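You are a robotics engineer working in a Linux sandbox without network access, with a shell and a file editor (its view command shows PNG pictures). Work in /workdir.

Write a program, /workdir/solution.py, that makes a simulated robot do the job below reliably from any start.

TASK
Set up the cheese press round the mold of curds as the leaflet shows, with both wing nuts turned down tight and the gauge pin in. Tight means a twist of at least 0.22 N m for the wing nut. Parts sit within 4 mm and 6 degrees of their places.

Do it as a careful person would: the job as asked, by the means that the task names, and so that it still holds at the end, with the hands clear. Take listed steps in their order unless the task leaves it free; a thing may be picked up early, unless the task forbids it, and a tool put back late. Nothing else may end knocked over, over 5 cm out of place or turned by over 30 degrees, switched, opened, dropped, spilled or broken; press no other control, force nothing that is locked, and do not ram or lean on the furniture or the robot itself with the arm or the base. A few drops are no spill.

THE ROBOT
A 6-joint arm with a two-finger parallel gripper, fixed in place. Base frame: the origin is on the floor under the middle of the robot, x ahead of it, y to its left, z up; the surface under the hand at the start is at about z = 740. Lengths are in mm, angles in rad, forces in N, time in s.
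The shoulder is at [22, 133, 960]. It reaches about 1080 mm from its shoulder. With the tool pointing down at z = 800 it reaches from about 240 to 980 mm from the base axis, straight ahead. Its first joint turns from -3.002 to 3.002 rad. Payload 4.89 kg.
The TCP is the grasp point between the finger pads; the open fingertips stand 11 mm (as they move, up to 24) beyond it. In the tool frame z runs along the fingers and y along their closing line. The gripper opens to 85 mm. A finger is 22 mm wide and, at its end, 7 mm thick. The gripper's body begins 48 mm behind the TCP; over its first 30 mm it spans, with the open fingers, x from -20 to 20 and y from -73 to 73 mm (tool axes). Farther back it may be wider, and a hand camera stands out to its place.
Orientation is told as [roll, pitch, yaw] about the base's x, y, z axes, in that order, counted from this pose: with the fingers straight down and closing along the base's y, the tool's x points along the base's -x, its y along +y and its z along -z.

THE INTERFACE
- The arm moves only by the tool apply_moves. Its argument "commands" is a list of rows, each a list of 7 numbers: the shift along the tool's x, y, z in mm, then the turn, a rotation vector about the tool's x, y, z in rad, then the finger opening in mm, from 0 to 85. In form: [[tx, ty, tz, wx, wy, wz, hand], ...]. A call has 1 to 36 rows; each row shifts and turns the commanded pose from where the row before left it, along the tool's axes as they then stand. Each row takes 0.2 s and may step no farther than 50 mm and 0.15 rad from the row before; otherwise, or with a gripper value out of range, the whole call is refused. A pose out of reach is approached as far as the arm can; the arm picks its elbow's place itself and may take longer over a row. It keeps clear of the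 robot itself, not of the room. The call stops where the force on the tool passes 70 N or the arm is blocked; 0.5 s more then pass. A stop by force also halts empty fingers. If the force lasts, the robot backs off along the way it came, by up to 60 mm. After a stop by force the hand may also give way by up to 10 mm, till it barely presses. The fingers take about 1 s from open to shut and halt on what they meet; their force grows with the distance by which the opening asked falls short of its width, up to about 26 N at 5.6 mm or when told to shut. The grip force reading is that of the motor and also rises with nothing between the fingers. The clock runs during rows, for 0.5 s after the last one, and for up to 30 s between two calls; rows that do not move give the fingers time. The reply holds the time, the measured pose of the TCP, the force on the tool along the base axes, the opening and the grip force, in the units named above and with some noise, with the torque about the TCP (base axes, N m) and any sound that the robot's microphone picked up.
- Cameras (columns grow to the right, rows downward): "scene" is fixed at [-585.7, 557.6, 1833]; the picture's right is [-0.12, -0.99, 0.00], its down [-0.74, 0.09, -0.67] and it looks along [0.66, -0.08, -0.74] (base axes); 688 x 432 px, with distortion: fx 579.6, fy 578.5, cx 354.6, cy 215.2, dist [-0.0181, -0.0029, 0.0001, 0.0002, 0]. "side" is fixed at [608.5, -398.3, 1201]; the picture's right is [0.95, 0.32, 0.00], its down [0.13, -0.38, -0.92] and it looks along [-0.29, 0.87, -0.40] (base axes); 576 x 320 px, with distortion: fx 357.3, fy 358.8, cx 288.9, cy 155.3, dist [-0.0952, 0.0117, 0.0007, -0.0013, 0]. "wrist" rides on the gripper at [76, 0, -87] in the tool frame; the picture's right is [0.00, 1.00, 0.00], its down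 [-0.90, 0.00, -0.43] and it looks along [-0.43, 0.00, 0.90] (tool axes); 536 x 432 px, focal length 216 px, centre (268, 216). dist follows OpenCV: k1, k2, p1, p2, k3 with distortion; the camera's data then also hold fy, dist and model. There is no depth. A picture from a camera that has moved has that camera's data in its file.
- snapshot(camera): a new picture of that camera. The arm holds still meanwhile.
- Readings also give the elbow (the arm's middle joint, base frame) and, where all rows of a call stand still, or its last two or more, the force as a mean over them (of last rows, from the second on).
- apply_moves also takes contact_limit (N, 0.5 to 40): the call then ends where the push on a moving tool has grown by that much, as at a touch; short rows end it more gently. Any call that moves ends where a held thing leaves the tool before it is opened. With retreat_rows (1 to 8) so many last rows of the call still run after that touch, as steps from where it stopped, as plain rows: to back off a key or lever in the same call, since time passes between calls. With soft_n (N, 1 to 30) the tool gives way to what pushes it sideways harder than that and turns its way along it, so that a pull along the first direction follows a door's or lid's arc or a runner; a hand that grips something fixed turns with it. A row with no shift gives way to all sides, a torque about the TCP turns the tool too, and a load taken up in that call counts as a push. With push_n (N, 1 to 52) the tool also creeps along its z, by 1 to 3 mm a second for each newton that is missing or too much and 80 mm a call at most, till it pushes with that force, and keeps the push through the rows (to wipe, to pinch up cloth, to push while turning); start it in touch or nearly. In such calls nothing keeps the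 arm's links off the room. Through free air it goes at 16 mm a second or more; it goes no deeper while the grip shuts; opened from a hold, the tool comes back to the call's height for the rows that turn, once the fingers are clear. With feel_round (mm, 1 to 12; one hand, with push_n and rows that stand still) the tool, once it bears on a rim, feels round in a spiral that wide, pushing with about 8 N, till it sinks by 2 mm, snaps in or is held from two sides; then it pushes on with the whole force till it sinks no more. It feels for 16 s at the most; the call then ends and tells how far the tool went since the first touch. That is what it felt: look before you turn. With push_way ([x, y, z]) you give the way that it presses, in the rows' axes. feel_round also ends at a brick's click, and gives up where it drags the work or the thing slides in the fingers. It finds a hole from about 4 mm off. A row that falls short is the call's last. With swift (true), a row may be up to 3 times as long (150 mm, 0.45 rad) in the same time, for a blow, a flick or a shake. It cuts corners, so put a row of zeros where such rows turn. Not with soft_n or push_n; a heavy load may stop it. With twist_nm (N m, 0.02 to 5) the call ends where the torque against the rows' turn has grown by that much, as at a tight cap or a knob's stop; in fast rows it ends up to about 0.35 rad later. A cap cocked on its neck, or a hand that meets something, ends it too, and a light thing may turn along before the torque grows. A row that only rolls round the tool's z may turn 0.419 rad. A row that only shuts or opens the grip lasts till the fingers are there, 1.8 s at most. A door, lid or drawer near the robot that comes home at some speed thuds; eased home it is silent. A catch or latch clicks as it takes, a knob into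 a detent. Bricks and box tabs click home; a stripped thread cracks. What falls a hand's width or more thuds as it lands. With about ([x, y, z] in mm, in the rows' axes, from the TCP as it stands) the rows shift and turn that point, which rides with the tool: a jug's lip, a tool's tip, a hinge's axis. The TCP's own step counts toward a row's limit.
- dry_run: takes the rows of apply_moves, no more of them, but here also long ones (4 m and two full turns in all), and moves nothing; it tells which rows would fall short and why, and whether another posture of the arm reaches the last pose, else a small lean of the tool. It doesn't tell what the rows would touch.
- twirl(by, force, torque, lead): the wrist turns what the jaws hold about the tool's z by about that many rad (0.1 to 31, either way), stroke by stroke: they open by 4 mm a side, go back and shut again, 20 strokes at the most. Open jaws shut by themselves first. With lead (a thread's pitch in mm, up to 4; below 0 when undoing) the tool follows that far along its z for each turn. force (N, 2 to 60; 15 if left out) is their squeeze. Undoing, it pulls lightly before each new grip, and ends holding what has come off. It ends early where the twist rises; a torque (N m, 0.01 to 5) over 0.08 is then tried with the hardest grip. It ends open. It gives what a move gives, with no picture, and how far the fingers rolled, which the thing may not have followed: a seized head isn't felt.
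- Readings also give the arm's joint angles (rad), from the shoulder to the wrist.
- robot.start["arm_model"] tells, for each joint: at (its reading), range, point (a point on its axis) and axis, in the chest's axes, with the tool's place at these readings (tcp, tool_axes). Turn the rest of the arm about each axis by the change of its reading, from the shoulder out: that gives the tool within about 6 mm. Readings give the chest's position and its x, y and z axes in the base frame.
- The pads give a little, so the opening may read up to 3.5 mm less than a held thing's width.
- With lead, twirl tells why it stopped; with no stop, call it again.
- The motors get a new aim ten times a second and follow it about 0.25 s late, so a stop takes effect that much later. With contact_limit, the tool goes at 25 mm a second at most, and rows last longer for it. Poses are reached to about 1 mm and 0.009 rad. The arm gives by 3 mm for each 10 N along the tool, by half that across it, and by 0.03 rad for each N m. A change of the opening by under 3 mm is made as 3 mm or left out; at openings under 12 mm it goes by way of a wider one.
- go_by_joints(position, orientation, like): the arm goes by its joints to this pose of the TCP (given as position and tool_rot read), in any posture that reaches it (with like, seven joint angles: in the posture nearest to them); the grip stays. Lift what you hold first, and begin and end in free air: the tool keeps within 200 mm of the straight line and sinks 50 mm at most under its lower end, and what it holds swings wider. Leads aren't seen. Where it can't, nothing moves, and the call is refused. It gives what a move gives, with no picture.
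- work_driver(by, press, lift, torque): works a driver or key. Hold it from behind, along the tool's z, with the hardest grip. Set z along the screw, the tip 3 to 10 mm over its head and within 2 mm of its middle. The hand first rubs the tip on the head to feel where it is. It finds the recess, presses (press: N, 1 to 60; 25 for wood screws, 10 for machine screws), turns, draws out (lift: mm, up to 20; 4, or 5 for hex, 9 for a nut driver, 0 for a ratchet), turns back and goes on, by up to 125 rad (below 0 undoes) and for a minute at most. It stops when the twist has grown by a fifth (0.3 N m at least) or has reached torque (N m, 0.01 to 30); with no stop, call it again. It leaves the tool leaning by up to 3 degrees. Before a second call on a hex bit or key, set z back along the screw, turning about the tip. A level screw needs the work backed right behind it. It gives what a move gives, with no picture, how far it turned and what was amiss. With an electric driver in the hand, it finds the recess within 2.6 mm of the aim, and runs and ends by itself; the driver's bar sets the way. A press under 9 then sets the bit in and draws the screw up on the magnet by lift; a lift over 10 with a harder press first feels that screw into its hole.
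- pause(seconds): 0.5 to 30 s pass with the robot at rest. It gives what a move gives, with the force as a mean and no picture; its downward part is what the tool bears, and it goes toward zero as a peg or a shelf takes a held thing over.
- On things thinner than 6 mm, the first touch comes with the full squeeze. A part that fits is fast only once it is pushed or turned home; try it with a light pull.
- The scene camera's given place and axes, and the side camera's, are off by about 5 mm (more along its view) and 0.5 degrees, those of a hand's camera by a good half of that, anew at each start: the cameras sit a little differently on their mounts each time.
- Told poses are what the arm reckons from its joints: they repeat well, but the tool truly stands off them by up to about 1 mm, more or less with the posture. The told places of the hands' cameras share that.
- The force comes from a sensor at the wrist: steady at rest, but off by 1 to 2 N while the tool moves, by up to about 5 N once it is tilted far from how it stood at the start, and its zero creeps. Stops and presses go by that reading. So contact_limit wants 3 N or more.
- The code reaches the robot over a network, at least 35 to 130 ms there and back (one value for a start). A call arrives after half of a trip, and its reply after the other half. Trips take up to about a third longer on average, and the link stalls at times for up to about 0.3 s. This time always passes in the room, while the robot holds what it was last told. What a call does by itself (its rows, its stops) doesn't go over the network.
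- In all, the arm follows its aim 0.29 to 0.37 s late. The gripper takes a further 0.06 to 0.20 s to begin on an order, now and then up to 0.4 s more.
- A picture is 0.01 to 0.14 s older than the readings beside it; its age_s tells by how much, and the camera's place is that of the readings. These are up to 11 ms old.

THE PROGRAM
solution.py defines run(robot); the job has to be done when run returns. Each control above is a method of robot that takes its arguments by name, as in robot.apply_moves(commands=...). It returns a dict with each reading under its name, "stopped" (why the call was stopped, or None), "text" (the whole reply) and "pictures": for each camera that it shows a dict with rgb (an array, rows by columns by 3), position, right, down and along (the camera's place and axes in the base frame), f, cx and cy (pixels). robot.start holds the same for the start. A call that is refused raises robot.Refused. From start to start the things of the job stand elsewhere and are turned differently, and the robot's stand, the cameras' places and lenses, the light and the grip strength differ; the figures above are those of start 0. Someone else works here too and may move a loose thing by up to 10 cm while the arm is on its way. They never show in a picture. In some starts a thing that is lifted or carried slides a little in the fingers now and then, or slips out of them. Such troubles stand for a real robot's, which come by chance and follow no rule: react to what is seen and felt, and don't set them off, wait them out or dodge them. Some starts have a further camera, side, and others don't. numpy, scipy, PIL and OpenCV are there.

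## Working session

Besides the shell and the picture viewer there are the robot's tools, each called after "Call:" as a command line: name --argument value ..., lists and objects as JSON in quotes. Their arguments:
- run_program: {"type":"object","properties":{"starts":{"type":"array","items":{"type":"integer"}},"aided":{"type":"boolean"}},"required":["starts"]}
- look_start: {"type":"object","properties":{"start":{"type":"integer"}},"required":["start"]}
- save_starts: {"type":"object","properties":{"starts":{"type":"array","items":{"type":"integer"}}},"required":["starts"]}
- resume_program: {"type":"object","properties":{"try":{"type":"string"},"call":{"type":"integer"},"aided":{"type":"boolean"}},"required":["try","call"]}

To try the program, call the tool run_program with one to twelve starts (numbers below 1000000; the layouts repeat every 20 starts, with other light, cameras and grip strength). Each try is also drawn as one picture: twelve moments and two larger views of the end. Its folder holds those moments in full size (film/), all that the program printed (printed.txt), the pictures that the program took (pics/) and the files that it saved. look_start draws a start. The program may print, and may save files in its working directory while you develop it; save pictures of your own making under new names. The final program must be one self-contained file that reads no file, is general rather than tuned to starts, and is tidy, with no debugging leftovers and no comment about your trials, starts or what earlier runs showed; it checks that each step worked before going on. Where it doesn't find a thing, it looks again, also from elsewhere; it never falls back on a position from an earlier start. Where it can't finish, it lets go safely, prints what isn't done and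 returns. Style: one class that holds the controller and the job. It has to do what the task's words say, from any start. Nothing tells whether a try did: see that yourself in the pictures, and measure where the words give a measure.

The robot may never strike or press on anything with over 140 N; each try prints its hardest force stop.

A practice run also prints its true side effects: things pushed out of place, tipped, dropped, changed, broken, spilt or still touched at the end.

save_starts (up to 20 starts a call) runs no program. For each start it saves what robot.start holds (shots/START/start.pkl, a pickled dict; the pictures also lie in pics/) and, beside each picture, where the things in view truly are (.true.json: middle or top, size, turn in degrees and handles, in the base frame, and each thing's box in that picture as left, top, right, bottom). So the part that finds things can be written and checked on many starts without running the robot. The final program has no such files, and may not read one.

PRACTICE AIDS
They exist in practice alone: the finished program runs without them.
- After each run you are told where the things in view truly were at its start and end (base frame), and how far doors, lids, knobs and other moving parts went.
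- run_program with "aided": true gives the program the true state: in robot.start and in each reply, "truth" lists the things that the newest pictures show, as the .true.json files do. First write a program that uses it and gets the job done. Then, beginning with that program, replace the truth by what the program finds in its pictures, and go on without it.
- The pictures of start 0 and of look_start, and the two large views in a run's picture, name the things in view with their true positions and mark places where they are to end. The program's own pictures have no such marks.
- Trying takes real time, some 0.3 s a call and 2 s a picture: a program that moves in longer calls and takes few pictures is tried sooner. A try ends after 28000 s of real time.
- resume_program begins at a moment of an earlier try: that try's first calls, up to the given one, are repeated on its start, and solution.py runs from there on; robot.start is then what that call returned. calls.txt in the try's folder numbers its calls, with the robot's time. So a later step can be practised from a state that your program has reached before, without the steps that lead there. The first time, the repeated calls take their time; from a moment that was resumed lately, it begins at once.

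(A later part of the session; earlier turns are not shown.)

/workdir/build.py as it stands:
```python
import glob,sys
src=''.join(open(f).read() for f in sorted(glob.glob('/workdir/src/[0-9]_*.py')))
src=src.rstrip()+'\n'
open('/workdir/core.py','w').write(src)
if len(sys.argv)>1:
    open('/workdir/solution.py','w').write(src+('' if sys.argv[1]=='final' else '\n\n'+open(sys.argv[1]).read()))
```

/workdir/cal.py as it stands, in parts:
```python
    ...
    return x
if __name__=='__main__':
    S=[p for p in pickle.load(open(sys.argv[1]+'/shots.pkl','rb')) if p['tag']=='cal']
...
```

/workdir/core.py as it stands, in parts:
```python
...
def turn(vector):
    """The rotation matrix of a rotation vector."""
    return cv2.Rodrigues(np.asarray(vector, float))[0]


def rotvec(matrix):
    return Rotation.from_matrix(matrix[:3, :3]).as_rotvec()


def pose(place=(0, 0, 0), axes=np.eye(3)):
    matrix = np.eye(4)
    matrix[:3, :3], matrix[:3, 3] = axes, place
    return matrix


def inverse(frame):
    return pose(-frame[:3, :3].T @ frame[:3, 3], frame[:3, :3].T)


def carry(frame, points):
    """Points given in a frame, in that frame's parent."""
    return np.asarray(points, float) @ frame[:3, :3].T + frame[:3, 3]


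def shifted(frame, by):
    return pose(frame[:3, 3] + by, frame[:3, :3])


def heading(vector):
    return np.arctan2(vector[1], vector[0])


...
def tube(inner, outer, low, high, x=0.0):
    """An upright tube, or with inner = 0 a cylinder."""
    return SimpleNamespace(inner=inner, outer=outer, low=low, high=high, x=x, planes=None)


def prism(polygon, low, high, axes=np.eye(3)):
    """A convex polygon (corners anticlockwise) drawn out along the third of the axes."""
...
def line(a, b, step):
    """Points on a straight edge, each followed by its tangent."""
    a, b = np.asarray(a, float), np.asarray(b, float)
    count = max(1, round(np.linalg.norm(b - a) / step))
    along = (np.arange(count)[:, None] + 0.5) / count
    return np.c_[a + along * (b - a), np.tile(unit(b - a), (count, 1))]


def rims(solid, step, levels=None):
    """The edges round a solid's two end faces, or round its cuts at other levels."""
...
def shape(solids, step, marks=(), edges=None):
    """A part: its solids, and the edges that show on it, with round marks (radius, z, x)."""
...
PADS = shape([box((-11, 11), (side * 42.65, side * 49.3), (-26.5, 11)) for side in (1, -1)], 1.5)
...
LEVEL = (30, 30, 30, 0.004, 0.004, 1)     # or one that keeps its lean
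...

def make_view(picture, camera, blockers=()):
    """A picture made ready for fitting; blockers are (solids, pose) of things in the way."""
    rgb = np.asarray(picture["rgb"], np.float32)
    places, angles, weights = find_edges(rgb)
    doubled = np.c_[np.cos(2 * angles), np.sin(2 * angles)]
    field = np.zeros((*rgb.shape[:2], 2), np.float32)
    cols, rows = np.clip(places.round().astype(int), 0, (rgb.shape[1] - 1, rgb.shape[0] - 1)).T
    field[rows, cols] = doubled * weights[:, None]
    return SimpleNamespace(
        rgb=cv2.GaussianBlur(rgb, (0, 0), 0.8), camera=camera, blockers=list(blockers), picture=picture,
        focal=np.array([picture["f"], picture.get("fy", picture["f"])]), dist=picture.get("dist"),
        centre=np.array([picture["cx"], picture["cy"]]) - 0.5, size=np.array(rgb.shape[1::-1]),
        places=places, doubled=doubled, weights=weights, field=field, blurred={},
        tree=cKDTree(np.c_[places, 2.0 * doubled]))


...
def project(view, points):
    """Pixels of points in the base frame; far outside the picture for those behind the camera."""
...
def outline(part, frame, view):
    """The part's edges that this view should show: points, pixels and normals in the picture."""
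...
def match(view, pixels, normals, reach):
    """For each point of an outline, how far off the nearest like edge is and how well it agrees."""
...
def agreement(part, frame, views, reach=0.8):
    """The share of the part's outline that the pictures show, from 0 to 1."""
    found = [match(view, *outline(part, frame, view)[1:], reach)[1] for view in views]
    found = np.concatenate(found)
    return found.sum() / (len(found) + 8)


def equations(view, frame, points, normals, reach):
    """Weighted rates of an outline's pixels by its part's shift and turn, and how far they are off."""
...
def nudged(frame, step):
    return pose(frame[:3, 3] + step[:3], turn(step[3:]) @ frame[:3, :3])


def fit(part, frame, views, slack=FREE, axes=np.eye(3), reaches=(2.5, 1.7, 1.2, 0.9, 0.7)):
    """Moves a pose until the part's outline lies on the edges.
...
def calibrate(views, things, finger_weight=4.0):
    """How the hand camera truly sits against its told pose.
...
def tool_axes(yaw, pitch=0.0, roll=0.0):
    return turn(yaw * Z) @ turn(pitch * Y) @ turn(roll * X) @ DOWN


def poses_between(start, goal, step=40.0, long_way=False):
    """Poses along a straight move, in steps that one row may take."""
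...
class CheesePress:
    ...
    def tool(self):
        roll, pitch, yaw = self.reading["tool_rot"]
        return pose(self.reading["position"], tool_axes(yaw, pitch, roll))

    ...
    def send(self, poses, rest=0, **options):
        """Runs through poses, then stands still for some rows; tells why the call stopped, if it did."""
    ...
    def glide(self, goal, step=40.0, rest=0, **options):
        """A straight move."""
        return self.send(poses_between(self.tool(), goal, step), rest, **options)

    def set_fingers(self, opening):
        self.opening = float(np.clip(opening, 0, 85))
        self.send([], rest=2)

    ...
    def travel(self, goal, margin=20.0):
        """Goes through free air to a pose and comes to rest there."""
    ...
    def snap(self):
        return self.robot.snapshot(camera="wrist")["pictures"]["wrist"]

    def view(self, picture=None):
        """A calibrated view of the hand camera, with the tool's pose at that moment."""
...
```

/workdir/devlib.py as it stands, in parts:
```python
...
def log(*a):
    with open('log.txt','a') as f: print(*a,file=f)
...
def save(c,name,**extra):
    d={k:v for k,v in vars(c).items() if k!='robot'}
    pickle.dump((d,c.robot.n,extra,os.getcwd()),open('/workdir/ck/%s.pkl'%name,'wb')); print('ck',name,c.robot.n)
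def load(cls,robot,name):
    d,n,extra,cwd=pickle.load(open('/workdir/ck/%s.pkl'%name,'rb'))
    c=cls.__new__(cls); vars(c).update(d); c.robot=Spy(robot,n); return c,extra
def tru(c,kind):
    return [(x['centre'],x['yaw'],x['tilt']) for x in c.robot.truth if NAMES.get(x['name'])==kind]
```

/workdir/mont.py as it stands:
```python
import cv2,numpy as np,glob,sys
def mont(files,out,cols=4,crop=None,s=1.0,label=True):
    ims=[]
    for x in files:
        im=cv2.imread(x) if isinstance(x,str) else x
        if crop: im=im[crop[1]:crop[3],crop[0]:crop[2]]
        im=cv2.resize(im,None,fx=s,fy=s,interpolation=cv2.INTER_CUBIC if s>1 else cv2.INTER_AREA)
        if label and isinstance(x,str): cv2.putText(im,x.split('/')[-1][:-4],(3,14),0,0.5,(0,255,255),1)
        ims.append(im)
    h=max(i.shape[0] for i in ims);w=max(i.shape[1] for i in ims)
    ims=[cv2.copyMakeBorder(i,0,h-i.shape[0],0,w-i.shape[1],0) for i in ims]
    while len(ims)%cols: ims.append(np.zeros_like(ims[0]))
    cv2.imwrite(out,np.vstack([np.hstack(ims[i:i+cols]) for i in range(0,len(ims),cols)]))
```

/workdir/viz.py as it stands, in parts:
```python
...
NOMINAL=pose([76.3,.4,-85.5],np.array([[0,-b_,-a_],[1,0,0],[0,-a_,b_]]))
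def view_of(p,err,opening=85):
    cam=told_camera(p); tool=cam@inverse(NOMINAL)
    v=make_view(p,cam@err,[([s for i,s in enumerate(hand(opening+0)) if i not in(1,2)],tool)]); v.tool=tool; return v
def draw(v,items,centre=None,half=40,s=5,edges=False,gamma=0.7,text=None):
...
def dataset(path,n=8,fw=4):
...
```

View /workdir/runs/008_start17/film.png

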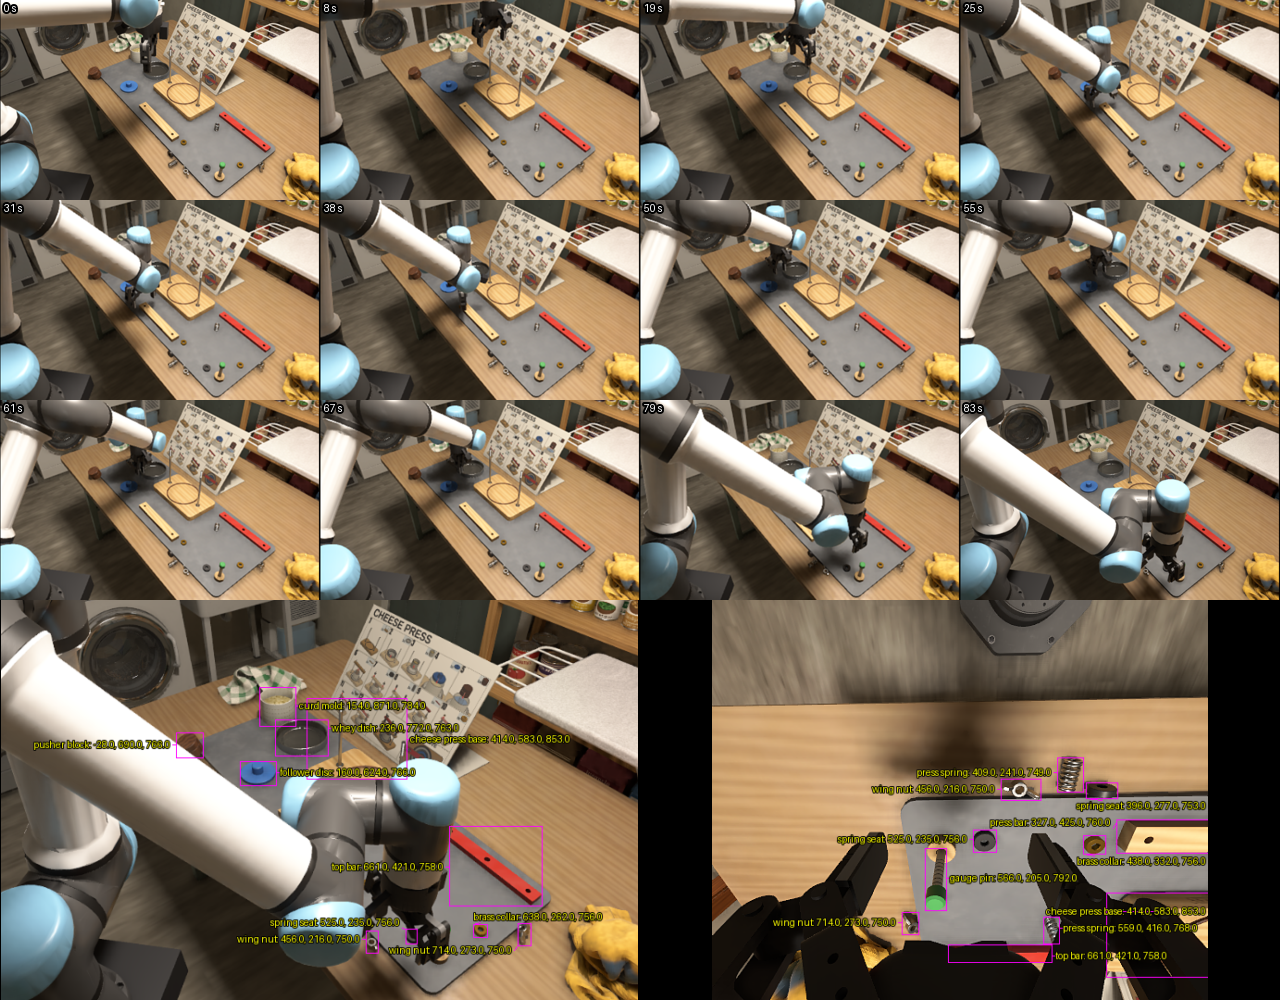

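```bash
cd /workdir && cat > t2.py <<'EOF'
import sys; sys.path.insert(0,"/workdir")
from devlib import *
def side(c):
    c.robot.snapshot(camera='side')
def run(robot):
    c,e=load(CheesePress,robot,'a17'); u,v,yaw,P=e['u'],e['v'],e['yaw'],e['P']
    nut=[t for t in c.things if t.kind=='nut' and t.pose[0,3]<500][0]
    base=[t for t in c.things if t.kind=='base'][0]
    g=heading(nut.pose[:3,0])-np.pi/2
    c.opening=58
    G=pose(nut.pose[:3,3]*[1,1,0]+(752.8+22.8)*Z,tool_axes(g))
    c.travel(shifted(G,30*Z)); c.glide(G,rest=1)
    c.set_fingers(30)
    inh=inverse(c.tool())@nut.pose
    c.glide(shifted(G,100*Z),rest=1)
    w=c.view(); f=fit(nut.part,w.tool@inh,[w],(3,.5,1,.2,.05,.1),w.tool[:3,:3]); print(inh[:3,3],(inverse(w.tool)@f)[:3].round(2),agreement(nut.part,f,[w]))
    inh=inverse(w.tool)@f
    nut.pose=inh; c.held=nut
    rod=max((carry(base.pose,[x,0,176]) for x in(-95,95)),key=lambda p:p[0]); rod[2]=954
    vs=[]
    for du,dv in ((0,70),(-65,-5),(65,-5)):
        c.travel(pose(rod+du*u+dv*v+70*Z,tool_axes(yaw))); vs.append(c.view())
    rp=shape([tube(0,4,-60,-1)],1.5,[(3,0,0)])
    rf=fit(rp,pose(rod),vs,LEVEL); print('rod',rod,rf[:3,3],agreement(rp,rf,vs))
    rod[:2]=rf[:2,3]
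    R=tool_axes(yaw+1.5)
    H=pose(rod+(10.5+4)*Z-R@inh[:3,3],R)
    c.travel(shifted(H,25*Z)); c.glide(H,rest=2); c.glide(H,rest=2); print(H[:3,3],c.tool()[:3,3])
    c.snap(); side(c)
    save(c,'b17',H=H,rod=rod,inh=inh,**e)
    c.glide(shifted(H,-16*Z),step=1,contact_limit=4); c.send([],rest=3)
    print('bottom rel rod top',(c.tool()@inh)[2,3]-10.5-954)
    c.snap(); side(c)
    for k in range(6):
        r=c.robot.apply_moves(commands=[[0,0,0,0,0,.13,30]]*4,push_n=5); c.reading=r
        print('bottom rel rod top',(c.tool()@inh)[2,3]-10.5-954,r['ft_force'],r['torque'])
    c.snap(); side(c)
    c.set_fingers(58); c.snap(); side(c); print(tru(c,'nut'))
    save(c,'c17',H=H,rod=rod,inh=inh,**e)
EOF
python3 build.py t2.py
```

```text
(no output)
```

Call:
resume_program --try "008_start17" --call 51 --aided true

```text
start 17: the program ran to its end; ended at 118 s after 31 calls; force stops 0; side effects: none; picture: runs/009_start17/film.png
truly, at the start (base frame, mm): cheese press base middle [414.0, 583.0, 853.0], turned -46.0 degrees; whey dish middle [265.0, 760.0, 763.0], turned -45.0 degrees; curd mold middle [154.0, 871.0, 784.0], turned -129.0 degrees; follower disc middle [160.0, 624.0, 766.0], turned 145.0 degrees; pusher block middle [-28.0, 690.0, 766.0], turned -92.0 degrees; press bar middle [327.0, 425.0, 760.0], turned 134.0 degrees; top bar middle [661.0, 421.0, 758.0], turned -45.0 degrees; spring seat middle [525.0, 235.0, 756.0], turned 105.0 degrees; press spring middle [409.0, 241.0, 749.0], turned 134.0 degrees; brass collar middle [638.0, 262.0, 756.0], turned 170.0 degrees; spring seat middle [396.0, 277.0, 753.0], turned -43.0 degrees; press spring middle [559.0, 416.0, 768.0], turned 138.0 degrees; brass collar middle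 [438.0, 332.0, 756.0], turned -171.0 degrees; gauge pin middle [566.0, 205.0, 792.0], turned -45.0 degrees; wing nut middle [714.0, 273.0, 750.0], turned 69.0 degrees; wing nut middle [456.0, 216.0, 750.0], turned 118.0 degrees
truly, at the end (base frame, mm): cheese press base middle [414.0, 583.0, 853.0], turned -46.0 degrees; whey dish middle [236.0, 772.0, 763.0], turned -22.0 degrees; curd mold middle [154.0, 871.0, 784.0], turned -129.0 degrees; follower disc middle [160.0, 624.0, 766.0], turned 145.0 degrees; pusher block middle [-28.0, 690.0, 766.0], turned -91.0 degrees; press bar middle [327.0, 425.0, 760.0], turned 134.0 degrees; top bar middle [661.0, 421.0, 758.0], turned -45.0 degrees; spring seat middle [525.0, 235.0, 756.0], turned 105.0 degrees; press spring middle [409.0, 241.0, 749.0], turned 134.0 degrees; brass collar middle [638.0, 262.0, 756.0], turned 170.0 degrees; spring seat middle [396.0, 277.0, 753.0], turned -43.0 degrees; press spring middle [559.0, 416.0, 768.0], turned 138.0 degrees; brass collar middle [438.0, 332.0, 756.0], turned -171.0 degrees; gauge pin middle [566.0, 205.0, 792.0], turned -45.0 degrees; wing nut middle [714.0, 273.0, 749.0], turned 69.0 degrees; wing nut middle [480.0, 516.0, 961.0], turned 41.0 degrees
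[-0.29  0.33 26.19] [[-0.02  1.   -0.01 -0.67]
 [ 1.    0.02  0.02  0.53]
 [ 0.02 -0.01 -1.   26.91]] 0.5457195024939074
rod [479.84 516.3  954.  ] [479.57 516.01 953.19] 0.5864296569845553
[480.4  515.84 995.41] [480.1 516.2 995.5]
ck b17 67
bottom rel rod top -4.214285005160491
bottom rel rod top -4.4142850051605365 [-0.9, -1.4, 5.6] [-0.01, 0.05, 0.02]
bottom rel rod top -4.5124550446612375 [-1.1, -1.4, 5.4] [-0.01, 0.03, 0.04]
bottom rel rod top -4.511716913118903 [-0.6, -0.8, 4.0] [-0.04, 0.04, 0.02]
bottom rel rod top -4.610990259920754 [-0.8, -1.2, 3.7] [-0.03, -0.11, 0.04]
bottom rel rod top -4.710252132040296 [-1.1, -1.3, 4.8] [-0.02, -0.02, 0.02]
bottom rel rod top -4.809879174297976 [-0.9, -1.0, 3.6] [-0.05, -0.03, 0.04]
[([714.0, 273.0, 749.0], 69.0, 142), ([480.0, 516.0, 961.0], 41.0, 0)]
ck c17 82
```

```bash
cd /workdir && cut -c1-200 runs/009_start17/log.txt | sed -n 14,32p; ls runs/009_start17/pics; python3 -c "
from mont import *
import glob
fs=sorted(glob.glob('runs/009_start17/pics/*wrist.png'))[-4:]
mont(fs,'pics/a.png',4,(208,220,328,330),3)
fs=sorted(glob.glob('runs/009_start17/pics/*side.png'))[-1:]
mont(fs,'pics/b.png',1,None,1.5)"
```

```text
  #65 apply n=3  t=103 p=[480.1 516.2 995.5] r=[  0.3   0.1 129.9] F=[-0.6 -0.2  0. ] M=[ 0.05 -0.08 -0.02] w=41.3 g=26 j6=-1.58  {'mean force': [-0.57, -0.12, -0.05], "joints allow a turn about the t
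  #66 snap wrist
  #67 snap side
  #68 apply n=17 {'contact_limit': 4} t=106 p=[480.1 515.8 987.2] r=[ -0.2   0.  129.9] F=[-0.8 -1.9 -0.3] M=[-0.13 -0.02  0.  ] w=41.3 g=25 j6=-1.58 stopped in row 10: the force on the tool changed b
  #69 apply n=3  t=107 p=[480.1 515.8 987.2] r=[ -0.2   0.  129.9] F=[-0.3 -1.8 -0.4] M=[-0.16  0.04  0.  ] w=41.3 g=25 j6=-1.58  {'mean force': [-0.53, -1.97, -0.36], "joints allow a turn about the t
  #70 snap wrist
  #71 snap side
  #72 apply n=4 {'push_n': 5} t=108 p=[480.  515.8 987. ] r=[ -0.2   0.  100.3] F=[-0.9 -1.4  5.6] M=[-0.01  0.05  0.02] w=41.3 g=25 j6=-1.06  {"joints allow a turn about the tool's z of": [4.014, -1.
  #73 apply n=4 {'push_n': 5} t=110 p=[480.  515.8 986.9] r=[-0.2 -0.1 70.5] F=[-1.1 -1.4  5.4] M=[-0.01  0.03  0.04] w=41.3 g=25 j6=-0.55  {"joints allow a turn about the tool's z of": [3.491, -2.443
  #74 apply n=4 {'push_n': 5} t=112 p=[479.9 515.9 986.9] r=[-0.2 -0.2 40.5] F=[-0.6 -0.8  4. ] M=[-0.04  0.04  0.02] w=41.3 g=26 j6=-0.02  {"joints allow a turn about the tool's z of": [2.967, -2.967
  #75 apply n=4 {'push_n': 5} t=113 p=[480.  516.  986.8] r=[ 0.  -0.1 11. ] F=[-0.8 -1.2  3.7] M=[-0.03 -0.11  0.04] w=41.3 g=25 j6=0.49  {"joints allow a turn about the tool's z of": [2.443, -3.491]
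  #76 apply n=4 {'push_n': 5} t=115 p=[479.9 516.1 986.7] r=[  0.   -0.2 -18.8] F=[-1.1 -1.3  4.8] M=[-0.02 -0.02  0.02] w=41.3 g=26 j6=1.01  {"joints allow a turn about the tool's z of": [1.92, -4.01
  #77 apply n=4 {'push_n': 5} t=116 p=[479.8 516.3 986.6] r=[  0.1  -0.1 -48.5] F=[-0.9 -1.   3.6] M=[-0.05 -0.03  0.04] w=41.3 g=25 j6=1.53  {"joints allow a turn about the tool's z of": [1.396, -4.5
  #78 snap wrist
  #79 snap side
  #80 apply n=2  t=118 p=[479.8 516.3 986.6] r=[  0.1  -0.1 -48.5] F=[-0.6  0.2 -0.1] M=[-0.01 -0.09  0.  ] w=58.1 g=0 j6=1.53  {'mean force': [-0.45, -0.03, 0.07], "joints allow a turn about the tool
  #81 snap wrist
  #82 snap side
065_wrist.json
065_wrist.png
071_wrist.json
071_wrist.png
074_wrist.json
074_wrist.png
076_wrist.json
076_wrist.png
078_wrist.json
078_wrist.png
083_wrist.json
083_wrist.png
084_side.json
084_side.png
088_wrist.json
088_wrist.png
089_side.json
089_side.png
097_wrist.json
097_wrist.png
098_side.json
098_side.png
101_wrist.json
101_wrist.png
102_side.json
102_side.png
```

View /workdir/pics/a.png

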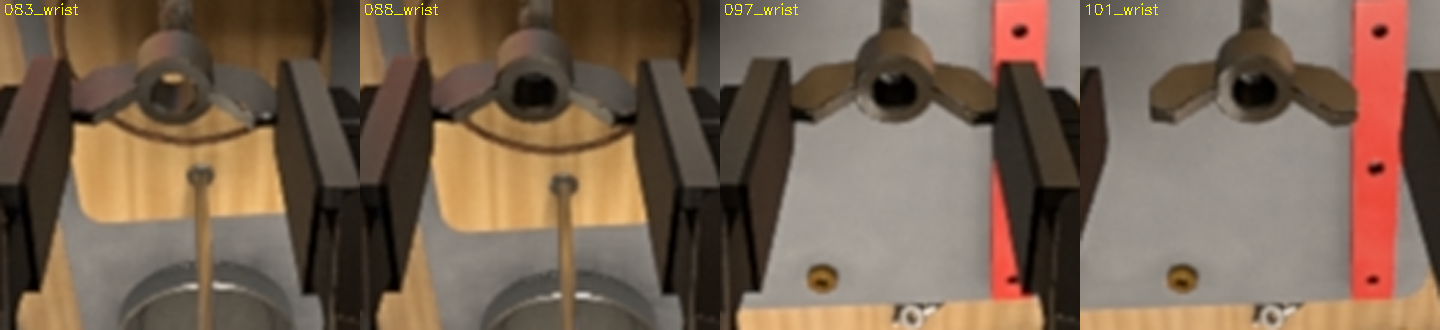

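```bash
cd /workdir && cat > t2.py <<'EOF'
import sys; sys.path.insert(0,"/workdir")
from devlib import *
def run(robot):
    c,e=load(CheesePress,robot,'b17'); u,v,yaw,P=e['u'],e['v'],e['yaw'],e['P']; H=e['H']
    c.reading=robot.start
    c.set_fingers(58); c.robot.pause(seconds=3); c.snap(); print(tru(c,'nut'))
    c.glide(shifted(c.tool(),-3*Z),rest=1)
    for k in range(2):
        r=c.robot.twirl(by=12.5,force=15,lead=1.25); c.reading=r; print(r['text'][:600])
        c.snap(); print(tru(c,'nut'))
    r=c.robot.twirl(by=31,force=15,lead=1.25,torque=0.3); c.reading=r; print(r['text'][:300])
    c.snap(); print(tru(c,'nut'))
EOF
python3 build.py t2.py
```

```text
(no output)
```

Call:
resume_program --try "009_start17" --call 69 --aided true

```text
start 17: the program ran to its end; ended at 256 s after 10 calls; force stops 0; side effects: cheese nut is still touched; picture: runs/010_start17/film.png
truly, at the start (base frame, mm): cheese press base middle [414.0, 583.0, 853.0], turned -46.0 degrees; whey dish middle [265.0, 760.0, 763.0], turned -45.0 degrees; curd mold middle [154.0, 871.0, 784.0], turned -129.0 degrees; follower disc middle [160.0, 624.0, 766.0], turned 145.0 degrees; pusher block middle [-28.0, 690.0, 766.0], turned -92.0 degrees; press bar middle [327.0, 425.0, 760.0], turned 134.0 degrees; top bar middle [661.0, 421.0, 758.0], turned -45.0 degrees; spring seat middle [525.0, 235.0, 756.0], turned 105.0 degrees; press spring middle [409.0, 241.0, 749.0], turned 134.0 degrees; brass collar middle [638.0, 262.0, 756.0], turned 170.0 degrees; spring seat middle [396.0, 277.0, 753.0], turned -43.0 degrees; press spring middle [559.0, 416.0, 768.0], turned 138.0 degrees; brass collar middle [438.0, 332.0, 756.0], turned -171.0 degrees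; gauge pin middle [566.0, 205.0, 792.0], turned -45.0 degrees; wing nut middle [714.0, 273.0, 750.0], turned 69.0 degrees; wing nut middle [456.0, 216.0, 750.0], turned 118.0 degrees
truly, at the end (base frame, mm): cheese press base middle [414.0, 583.0, 853.0], turned -46.0 degrees; whey dish middle [236.0, 772.0, 763.0], turned -22.0 degrees; curd mold middle [154.0, 871.0, 784.0], turned -129.0 degrees; follower disc middle [160.0, 624.0, 766.0], turned 145.0 degrees; pusher block middle [-28.0, 690.0, 766.0], turned -91.0 degrees; press bar middle [327.0, 425.0, 760.0], turned 134.0 degrees; top bar middle [661.0, 421.0, 758.0], turned -45.0 degrees; spring seat middle [525.0, 235.0, 756.0], turned 105.0 degrees; press spring middle [409.0, 241.0, 749.0], turned 134.0 degrees; brass collar middle [638.0, 262.0, 756.0], turned 170.0 degrees; spring seat middle [396.0, 277.0, 753.0], turned -43.0 degrees; press spring middle [559.0, 416.0, 768.0], turned 138.0 degrees; brass collar middle [438.0, 332.0, 756.0], turned -171.0 degrees; gauge pin middle [566.0, 205.0, 792.0], turned -45.0 degrees; wing nut middle [715.0, 273.0, 749.0], turned 69.0 degrees; wing nut middle [480.0, 516.0, 955.0], turned -141.0 degrees
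[([714.0, 273.0, 750.0], 69.0, 142), ([480.0, 516.0, 961.0], -141.0, 0)]
clock: 158.3
position: [480.4, 515.4, 983.1]
tool_rot: [0.004, -0.004, -0.806]
ft_force: [-0.6, -0.2, -0.4]
mean force: [-0.2, 0.04, -0.49]
torque: [0.02, -0.09, -0.02]
grip_width: 62.3
grip_force: 0.0
joint angles: [0.684, 0.433, 0.0, 1.452, 1.888, 1.574, 1.491]
elbow: [194.0, 117.9, 1346.1]
chest position: [-0.0, -0.0, 959.9]
chest axes: [[1.0, 0.0, 0.0], [0.0, 1.0, 0.0], [0.0, 0.0, 1.0]]
fingers rolled: 12.497
strokes: 5
[([714.0, 273.0, 749.0], 69.0, 141), ([480.0, 516.0, 959.0], -137.0, 0)]
clock: 212.8
position: [480.1, 516.1, 981.6]
tool_rot: [-0.003, -0.016, -0.738]
ft_force: [-0.3, 0.1, -0.4]
mean force: [-0.08, 0.16, -0.38]
torque: [0.03, -0.03, -0.01]
grip_width: 62.3
grip_force: 0.1
joint angles: [0.691, 0.438, 0.0, 1.447, 1.883, 1.587, 1.429]
elbow: [194.0, 119.9, 1345.1]
chest position: [-0.0, -0.0, 959.9]
chest axes: [[1.0, 0.0, 0.0], [0.0, 1.0, 0.0], [0.0, 0.0, 1.0]]
fingers rolled: 12.497
strokes: 5
[([715.0, 273.0, 749.0], 69.0, 141), ([480.0, 516.0, 956.0], -132.0, 0)]
clock: 256.2
position: [480.9, 517.1, 980.7]
tool_rot: [-0.019, -0.009, 0.298]
ft_force: [0.3, 0.7, 0.3]
mean force: [0.65, 0.05, 0.84]
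torque: [-0.03, -0.01, 0.51]
grip_width: 12.9
grip_force: 25.9
joint angles: [0.693, 0.442, 0.0, 1.445, 1.887, 1.592, 0.396]
elbow: [195.1, 120.9, 1344.0]
chest pos
[([715.0, 273.0, 749.0], 69.0, 140), ([480.0, 516.0, 955.0], -141.0, 0)]
```

```bash
cd /workdir
cat > /tmp/pad.py <<'EOF'
import sys; sys.path.insert(0,'/workdir')
from viz import *
import viz
np.set_printoptions(precision=2,suppress=True,linewidth=200)
d=pickle.load(open('/workdir/runs/008_start17/shots.pkl','rb'))
viz.NOMINAL[:]=d['mount']
views=[view_of(p,np.eye(4)) for p in d['shots']]
th=[t for t in d['things'] if t.kind in('base','press bar','top bar')]
err=calibrate(views,th,0); print(err[:3,3],rotvec(err)*100,[t.pose[:3,3] for t in th])
ims=[]
for v in views[6:8]+views[1:2]:
    for s in (1,-1):
        ims.append(draw(v,[(PADS,v.tool)],carry(v.tool,[0,s*46,-5]),half=45,s=5,gamma=0.5))
mont(ims,'/workdir/pics/a.png',3)
EOF
python3 /tmp/pad.py
```

```text
[0.88 0.6  1.86] [ 0.4   0.05 -0.76] [array([413.49, 584.57, 777.19]), array([327.4 , 425.95, 758.81]), array([661.71, 422.14, 756.39])]
```

View /workdir/pics/a.png

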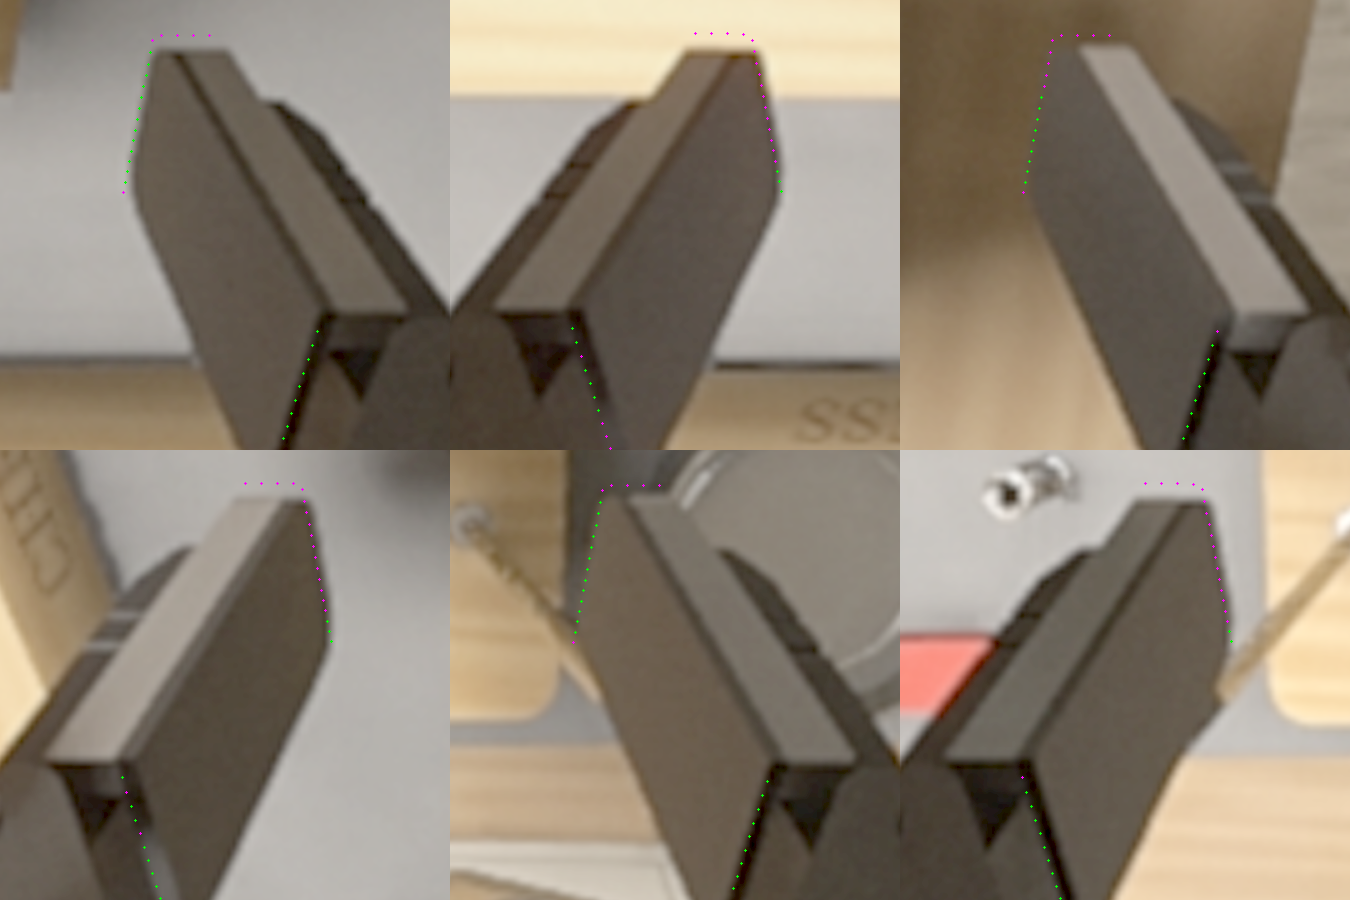

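```bash
cd /workdir && cat > /tmp/pad.py <<'EOF'
import sys; sys.path.insert(0,'/workdir')
from viz import *
import viz
np.set_printoptions(precision=2,suppress=True,linewidth=200)
def pads(x,zt,zb,yi,yo):
    S=[prism([(-x,zb),(x,zb),(x,zt),(-x,zt)],*sorted((s*yi,s*yo)),np.c_[X,Z,-Y]) for s in (1,-1)]
    E=[rims(s,1.5) for s in S]+[line((x,s*yi,z),(x,s*yo,z),1.0) for s in (1,-1) for z in (zt,zb)]
    E=np.vstack(E); E=E[(E[:,2]>zb+.1)|(E[:,0]>x-.01)]
    E=E[(E[:,2]>-12)|(E[:,0]>x-.01)]
    return shape(S,1.5,edges=[E])
def calib(views,things,PAD=None,fw=4):
    error, size = np.eye(4), 6 + 6 * len(things)
    for reach in np.repeat((4, 3, 2, 1.4, 1, 0.7), 3):
        normal, pull = np.diag([.02]*3+[100]*3+[0.02, 0.02, 1e6, 1e9, 1e9, 100]*len(things)), np.zeros(size)
        for view in views:
            bare = SimpleNamespace(**{**vars(view), "blockers": []})
            sights = [(view, thing.part, thing.pose, 6 + 6 * i) for i, thing in enumerate(things)]
            for seen_in, part, frame, column in sights + ([(bare, PAD, view.tool, None)] if PAD else []):
                points, _, normals = outline(part, frame, seen_in)
                rate, off = equations(view, frame, points, normals, reach)
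                axes, lever = view.camera[:3, :3], frame[:3, 3] - view.camera[:3, 3]
                row = np.zeros((len(off), size))
                row[:, :6] = -np.c_[rate[:, :3] @ axes, (rate[:, 3:] + np.cross(lever, rate[:, :3])) @ axes]
                if column is not None: row[:, column:column + 6] = rate
                weight = fw if column is None else 1.0
                normal, pull = normal + weight * row.T @ row, pull + weight * row.T @ off
        step = np.linalg.solve(normal, pull).reshape(-1, 6)
        change = nudged(np.eye(4), step[0]); error = error @ change
        for view in views: view.camera = view.camera @ change
        for thing, own in zip(things, step[1:]): thing.pose = nudged(thing.pose, own)
    return error
def sets():
    for r in ('006_start1','006_start17'):
        d=dataset('/workdir/runs/'+r,2,0)
        yield r,[view_of(p,np.eye(4)) for p in d['shots'][:8]],[t for t in d['things'] if t.kind in('base','press bar','top bar')]
    d=pickle.load(open('/workdir/runs/008_start17/shots.pkl','rb')); viz.NOMINAL[:]=d['mount']
    yield '008',[view_of(p,np.eye(4)) for p in d['shots']],[t for t in d['things'] if t.kind in('base','press bar','top bar')]
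if __name__=='__main__':
  for name,views,th in sets():
    for t in th: t.pose=pose([*t.pose[:2,3],{'base':778,'press bar':760,'top bar':758}[t.kind]],turn(Z*heading(t.pose[:3,0])))
    err=calib(views,th); print(name,err[:3,3],rotvec(err)*100,[t.pose[:2,3] for t in th])
    for v in views: v.blockers=[]
    def res(p,reach,W=None):
        P=pads(11,9.3,-24.8,42.65,49.5)
        out=[]
        for v in views:
            pts,px,n=outline(P,v.tool,v); loc=carry(inverse(v.tool),pts)
            q=np.c_[loc[:,0]+p[0],np.sign(loc[:,1])*np.where(abs(loc[:,1])>46,abs(loc[:,1])+p[3],abs(loc[:,1]))+p[4],loc[:,2]+p[1]*(loc[:,2]+24.8)/34.1+p[2]*(9.3-loc[:,2])/34.1]
            a,w=match(v,project(v,carry(v.tool,q)),n,reach); out.append(np.c_[a,w])
        return np.vstack(out)
    p=np.zeros(5)
    for reach in (3,2,1.5,1,1,.7):
        w=np.sqrt(res(p,reach)[:,1]); r0=res(p,reach)[:,0]
        J=np.stack([np.clip((res(p+.02*e,reach)[:,0]-r0)/.02,-4,4) for e in np.eye(5)],1)
        p-=np.linalg.lstsq(J*w[:,None],r0*w,rcond=None)[0]
    print('  dx,dzt,dzb,dyo,dy',p,res(p,.7)[:,1].mean())
EOF
python3 /tmp/pad.py
```

```text
006_start1 [-1.29 -1.1   2.1 ] [-0.31 -0.47  0.37] [array([396.93, 565.06]), array([337.98, 421.32]), array([661.91, 419.8 ])]
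  dx,dzt,dzb,dyo,dy [ 0.2   0.95 -1.05 -0.2  -0.68] 0.6892069897945392
006_start17 [0.83 1.5  1.02] [ 0.5   0.06 -0.65] [array([413.56, 584.6 ]), array([327.26, 426.08]), array([660.92, 421.83])]
  dx,dzt,dzb,dyo,dy [-0.39  1.1  -1.67 -0.18  0.47] 0.6628434903087904
008 [0.86 1.18 1.11] [ 0.45  0.06 -0.77] [array([413.46, 584.54]), array([327.38, 425.88]), array([660.98, 421.98])]
  dx,dzt,dzb,dyo,dy [-0.1   1.   -1.56 -0.13  0.47] 0.6361477732091672
```

```bash
cd /workdir && cat > /tmp/pad2.py <<'EOF'
sys_=__import__('sys'); sys_.path.insert(0,'/tmp')
from pad import *
PAD=pads(11,10.3,-26.2,42.65,49.3)
for name,views,th in sets():
  for sel,n in ((1,4),(1,8),(3,8)):
    vs=[SimpleNamespace(**vars(v)) for v in views[:n]]
    ts=[SimpleNamespace(kind=t.kind,part=t.part,pose=pose([*t.pose[:2,3],{'base':778,'press bar':760,'top bar':758}[t.kind]],turn(Z*heading(t.pose[:3,0])))) for t in th[:sel]]
    err=calib(vs,ts,PAD); print(name,sel,n,err[:3,3],rotvec(err)*100,ts[0].pose[:2,3],round(np.degrees(heading(ts[0].pose[:3,0])),2),[round(agreement(ts[0].part,ts[0].pose,[v]),2) for v in vs][:4])
EOF
python3 /tmp/pad2.py
```

```text
006_start1 1 4 [-0.41 -0.63  1.73] [-0.22 -0.69  0.3 ] [396.88 565.02] -45.02 [np.float64(0.8), np.float64(0.75), np.float64(0.81), np.float64(0.84)]
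006_start1 1 8 [-0.36 -0.61  1.73] [-0.2  -0.7   0.36] [396.98 565.1 ] -45.08 [np.float64(0.77), np.float64(0.76), np.float64(0.8), np.float64(0.84)]
006_start1 3 8 [-0.44 -0.64  1.76] [-0.23 -0.65  0.33] [396.95 565.22] -45.07 [np.float64(0.78), np.float64(0.76), np.float64(0.8), np.float64(0.83)]
006_start17 1 4 [0.17 0.99 1.04] [ 0.38  0.24 -0.65] [413.45 584.5 ] -45.54 [np.float64(0.77), np.float64(0.76), np.float64(0.82), np.float64(0.84)]
006_start17 1 8 [0.21 0.99 1.03] [ 0.39  0.21 -0.64] [413.5  584.49] -45.6 [np.float64(0.76), np.float64(0.76), np.float64(0.82), np.float64(0.84)]
006_start17 3 8 [0.23 0.97 1.03] [ 0.36  0.19 -0.63] [413.55 584.51] -45.6 [np.float64(0.77), np.float64(0.76), np.float64(0.82), np.float64(0.83)]
008 1 4 [0.32 1.09 1.15] [ 0.43  0.17 -0.67] [413.44 584.4 ] -45.56 [np.float64(0.78), np.float64(0.75), np.float64(0.81), np.float64(0.83)]
008 1 8 [0.25 1.08 1.16] [ 0.43  0.21 -0.72] [413.47 584.5 ] -45.55 [np.float64(0.77), np.float64(0.76), np.float64(0.81), np.float64(0.83)]
008 3 8 [0.27 1.06 1.16] [ 0.41  0.19 -0.72] [413.52 584.53] -45.55 [np.float64(0.77), np.float64(0.75), np.float64(0.81), np.float64(0.83)]
```

```bash
cd /workdir && cat > t2.py <<'EOF'
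import sys; sys.path.insert(0,"/workdir")
from devlib import *
def run(robot):
    c,e=load(CheesePress,robot,'a17')
    aim=[c.tool()]
    def go(T,rest,**k):
        rows=[];last=aim[0]
        for t in (poses_between(last,T) if T is not None else []):
            s=inverse(last)@t; rows.append([*s[:3,3].tolist(),*rotvec(s).tolist(),85.]); last=t
        aim[0]=last
        c.reading=robot.apply_moves(commands=rows+[[0.]*6+[85.]]*rest,**k)
        m=c.tool(); return np.r_[m[:3,3]-last[:3,3],1000*rotvec(m@inverse(last))].round(1)
    T0=pose([480,400,1020],tool_axes(.8))
    for name,d in (('x',X),('-x',-X),('y',Y),('-y',-Y),('z',Z),('-z',-Z)):
        go(shifted(T0,-30*d),0)
        log(name,go(T0,0),go(None,2),go(None,6))
    for i in range(6): log('step',go(shifted(T0,.3*(i+1)*X),2))
    for i in range(6): log('back',go(shifted(T0,.3*(5-i)*X),2))
    for i in range(4): log('yaw',go(pose(T0[:3,3],tool_axes(.8+.003*(i+1))),2))
    for i in range(4): log('yawb',go(pose(T0[:3,3],tool_axes(.8+.003*(3-i))),2))
    for i in range(5): log('down',go(shifted(T0,-4*(i+1)*Z),1,contact_limit=4))
EOF
python3 build.py t2.py
```

```text
(no output)
```

Call:
resume_program --try "008_start17" --call 51 --aided true

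```text
start 17: the program ran to its end; ended at 145 s after 49 calls; force stops 0; side effects: none; picture: runs/011_start17/film.png
truly, at the start (base frame, mm): cheese press base middle [414.0, 583.0, 853.0], turned -46.0 degrees; whey dish middle [265.0, 760.0, 763.0], turned -45.0 degrees; curd mold middle [154.0, 871.0, 784.0], turned -129.0 degrees; follower disc middle [160.0, 624.0, 766.0], turned 145.0 degrees; pusher block middle [-28.0, 690.0, 766.0], turned -92.0 degrees; press bar middle [327.0, 425.0, 760.0], turned 134.0 degrees; top bar middle [661.0, 421.0, 758.0], turned -45.0 degrees; spring seat middle [525.0, 235.0, 756.0], turned 105.0 degrees; press spring middle [409.0, 241.0, 749.0], turned 134.0 degrees; brass collar middle [638.0, 262.0, 756.0], turned 170.0 degrees; spring seat middle [396.0, 277.0, 753.0], turned -43.0 degrees; press spring middle [559.0, 416.0, 768.0], turned 138.0 degrees; brass collar middle [438.0, 332.0, 756.0], turned -171.0 degrees; gauge pin middle [566.0, 205.0, 792.0], turned -45.0 degrees; wing nut middle [714.0, 273.0, 750.0], turned 69.0 degrees; wing nut middle [456.0, 216.0, 750.0], turned 118.0 degrees
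truly, at the end (base frame, mm): cheese press base middle [414.0, 583.0, 853.0], turned -46.0 degrees; whey dish middle [236.0, 772.0, 763.0], turned -22.0 degrees; curd mold middle [154.0, 871.0, 784.0], turned -129.0 degrees; follower disc middle [160.0, 624.0, 766.0], turned 145.0 degrees; pusher block middle [-28.0, 690.0, 766.0], turned -91.0 degrees; press bar middle [327.0, 425.0, 760.0], turned 134.0 degrees; top bar middle [661.0, 421.0, 758.0], turned -45.0 degrees; spring seat middle [525.0, 235.0, 756.0], turned 105.0 degrees; press spring middle [409.0, 241.0, 749.0], turned 134.0 degrees; brass collar middle [638.0, 262.0, 756.0], turned 170.0 degrees; spring seat middle [396.0, 277.0, 753.0], turned -43.0 degrees; press spring middle [559.0, 416.0, 768.0], turned 138.0 degrees; brass collar middle [438.0, 332.0, 756.0], turned -171.0 degrees; gauge pin middle [566.0, 205.0, 792.0], turned -45.0 degrees; wing nut middle [714.0, 273.0, 750.0], turned 69.0 degrees; wing nut middle [456.0, 216.0, 750.0], turned 118.0 degrees
```

```bash
cd /workdir && cat runs/011_start17/log.txt
```

```text
x [ 0.   0.2 -0.4 -1.4 -1.4 -2. ] [-0.3  0.3 -0.3 -1.4 -1.4 -2. ] [-0.3  0.3 -0.3 -1.4 -1.4 -2. ]
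-x [ 0.2  0.  -0.7 -1.4 -4.3 -2. ] [ 0.3  0.  -0.8 -1.4 -1.4 -2. ] [ 0.3  0.  -0.8 -1.4 -1.4 -2. ]
y [ 0.2  0.6 -0.3 -3.5 -0.8 -2. ] [ 0.2  0.5 -0.2 -1.4 -1.4 -2. ] [ 0.2  0.5 -0.3 -1.4 -1.4 -2. ]
-y [ 0.   0.7 -0.2  0.  -2.8 -2. ] [-0.1  0.9 -0.3 -1.4 -1.4 -2. ] [-0.1  0.9 -0.3 -1.4 -1.4 -2. ]
z [-0.3  0.6 -0.6  0.  -2.8 -2. ] [-0.2  0.6 -0.7 -1.4 -1.4 -2. ] [-0.2  0.6 -0.6 -1.4 -1.4 -2. ]
-z [ 0.1  0.7 -0.4 -1.4 -1.4 -2. ] [ 0.1  0.6 -0.4 -1.4 -1.4 -2. ] [ 0.1  0.7 -0.4 -1.4 -1.4 -2. ]
step [-0.2  0.7 -0.4 -1.4 -1.4 -2. ]
step [ 0.3  0.9 -0.4 -1.4 -1.4 -2. ]
step [-0.1  0.9 -0.4 -1.4 -1.4 -2. ]
step [-0.4  0.9 -0.4 -1.4 -1.4 -2. ]
step [-0.7  0.9 -0.4 -1.4 -1.4 -2. ]
step [ 0.1  1.2 -0.6 -1.4 -1.4 -2. ]
back [ 0.4  1.2 -0.6 -1.4 -1.4 -2. ]
back [-0.5  0.9 -0.4 -1.4 -1.4 -2. ]
back [-0.1  0.9 -0.4 -1.4 -1.4 -2. ]
back [ 0.2  0.9 -0.4 -1.4 -1.4 -2. ]
back [ 0.5  0.9 -0.4 -1.4 -1.4 -2. ]
back [ 0.   0.7 -0.5 -1.4 -1.4 -2. ]
yaw [ 0.1  0.7 -0.5 -1.4 -1.4  3. ]
yaw [ 0.1  0.7 -0.5 -1.4 -1.4 -0. ]
yaw [ 0.1  0.7 -0.5 -1.4 -1.4 -3. ]
yaw [ 0.1  0.7 -0.5 -1.4 -1.5  3. ]
yawb [ 0.1  0.7 -0.5 -1.4 -1.5  6. ]
yawb [ 0.1  0.6 -0.5 -1.4 -1.4 -0. ]
yawb [ 0.1  0.6 -0.5 -1.4 -1.4  3. ]
yawb [ 0.1  0.6 -0.5 -1.4 -1.4  6. ]
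down [ 0.   0.6 -0.6 -1.4 -1.4  6. ]
down [ 0.1  0.8 -0.5 -1.4 -1.4  6. ]
down [-0.1  0.9 -0.7 -1.4 -1.4  6. ]
down [ 0.1  0.6 -0.6 -1.4 -1.4  6. ]
down [ 0.1  0.8 -0.3 -1.4 -1.4  6. ]
```

```bash
cd /workdir && python3 - <<'EOF'
s=open('t2.py').read()
i=s.index("    for name,d in")
s=s[:i]+'''    def via(Ts,rest=1):
        rows=[];last=aim[0]
        for t in Ts:
            s=inverse(last)@t; rows.append([*s[:3,3].tolist(),*rotvec(s).tolist(),85.]); last=t
        aim[0]=last
        c.reading=robot.apply_moves(commands=rows+[[0.]*6+[85.]]*rest)
        m=c.tool(); return np.r_[m[:3,3]-last[:3,3],1000*rotvec(m@inverse(last))].round(1)
    go(T0,1)
    for i in range(8):
        T=pose(T0[:3,3]+.25*i*X,tool_axes(.8+.002*i))
        log('jog',via([nudged(T,np.array([0,0,5,0,0,.03])),T]))
    for i in range(8):
        T=pose(T0[:3,3]+.25*i*X,tool_axes(.8+.002*i))
        log('jogz',via([nudged(T,np.array([0,0,5,0,0,0])),T]))
    for i in range(8):
        T=pose(T0[:3,3]+.25*i*X,tool_axes(.8,.002*i))
        log('pitch jogz',via([nudged(T,np.array([0,0,5,0,0,0])),T]))
    for i in range(8):
        T=pose(T0[:3,3]+.25*i*X,tool_axes(.8,.002*i))
        log('pitch jog',via([nudged(T,np.array([0,0,5,0,0,0.03])),T]))
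    for i in range(10):
        log('slow',via([shifted(T,-(i*4+k+1)*Z) for k in range(4)]))
'''
open('t2.py','w').write(s)
EOF
python3 build.py t2.py
```

```text
(no output)
```

Call:
resume_program --try "008_start17" --call 51 --aided true

```text
start 17: the program ran to its end; ended at 144 s after 43 calls; force stops 0; side effects: none; picture: runs/012_start17/film.png
truly, at the start (base frame, mm): cheese press base middle [414.0, 583.0, 853.0], turned -46.0 degrees; whey dish middle [265.0, 760.0, 763.0], turned -45.0 degrees; curd mold middle [154.0, 871.0, 784.0], turned -129.0 degrees; follower disc middle [160.0, 624.0, 766.0], turned 145.0 degrees; pusher block middle [-28.0, 690.0, 766.0], turned -92.0 degrees; press bar middle [327.0, 425.0, 760.0], turned 134.0 degrees; top bar middle [661.0, 421.0, 758.0], turned -45.0 degrees; spring seat middle [525.0, 235.0, 756.0], turned 105.0 degrees; press spring middle [409.0, 241.0, 749.0], turned 134.0 degrees; brass collar middle [638.0, 262.0, 756.0], turned 170.0 degrees; spring seat middle [396.0, 277.0, 753.0], turned -43.0 degrees; press spring middle [559.0, 416.0, 768.0], turned 138.0 degrees; brass collar middle [438.0, 332.0, 756.0], turned -171.0 degrees; gauge pin middle [566.0, 205.0, 792.0], turned -45.0 degrees; wing nut middle [714.0, 273.0, 750.0], turned 69.0 degrees; wing nut middle [456.0, 216.0, 750.0], turned 118.0 degrees
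truly, at the end (base frame, mm): cheese press base middle [414.0, 583.0, 853.0], turned -46.0 degrees; whey dish middle [236.0, 772.0, 763.0], turned -22.0 degrees; curd mold middle [154.0, 871.0, 784.0], turned -129.0 degrees; follower disc middle [160.0, 624.0, 766.0], turned 145.0 degrees; pusher block middle [-28.0, 690.0, 766.0], turned -91.0 degrees; press bar middle [327.0, 425.0, 760.0], turned 134.0 degrees; top bar middle [661.0, 421.0, 758.0], turned -45.0 degrees; spring seat middle [525.0, 235.0, 756.0], turned 105.0 degrees; press spring middle [409.0, 241.0, 749.0], turned 134.0 degrees; brass collar middle [638.0, 262.0, 756.0], turned 170.0 degrees; spring seat middle [396.0, 277.0, 753.0], turned -43.0 degrees; press spring middle [559.0, 416.0, 768.0], turned 138.0 degrees; brass collar middle [438.0, 332.0, 756.0], turned -171.0 degrees; gauge pin middle [566.0, 205.0, 792.0], turned -45.0 degrees; wing nut middle [714.0, 273.0, 750.0], turned 69.0 degrees; wing nut middle [456.0, 216.0, 750.0], turned 118.0 degrees
```

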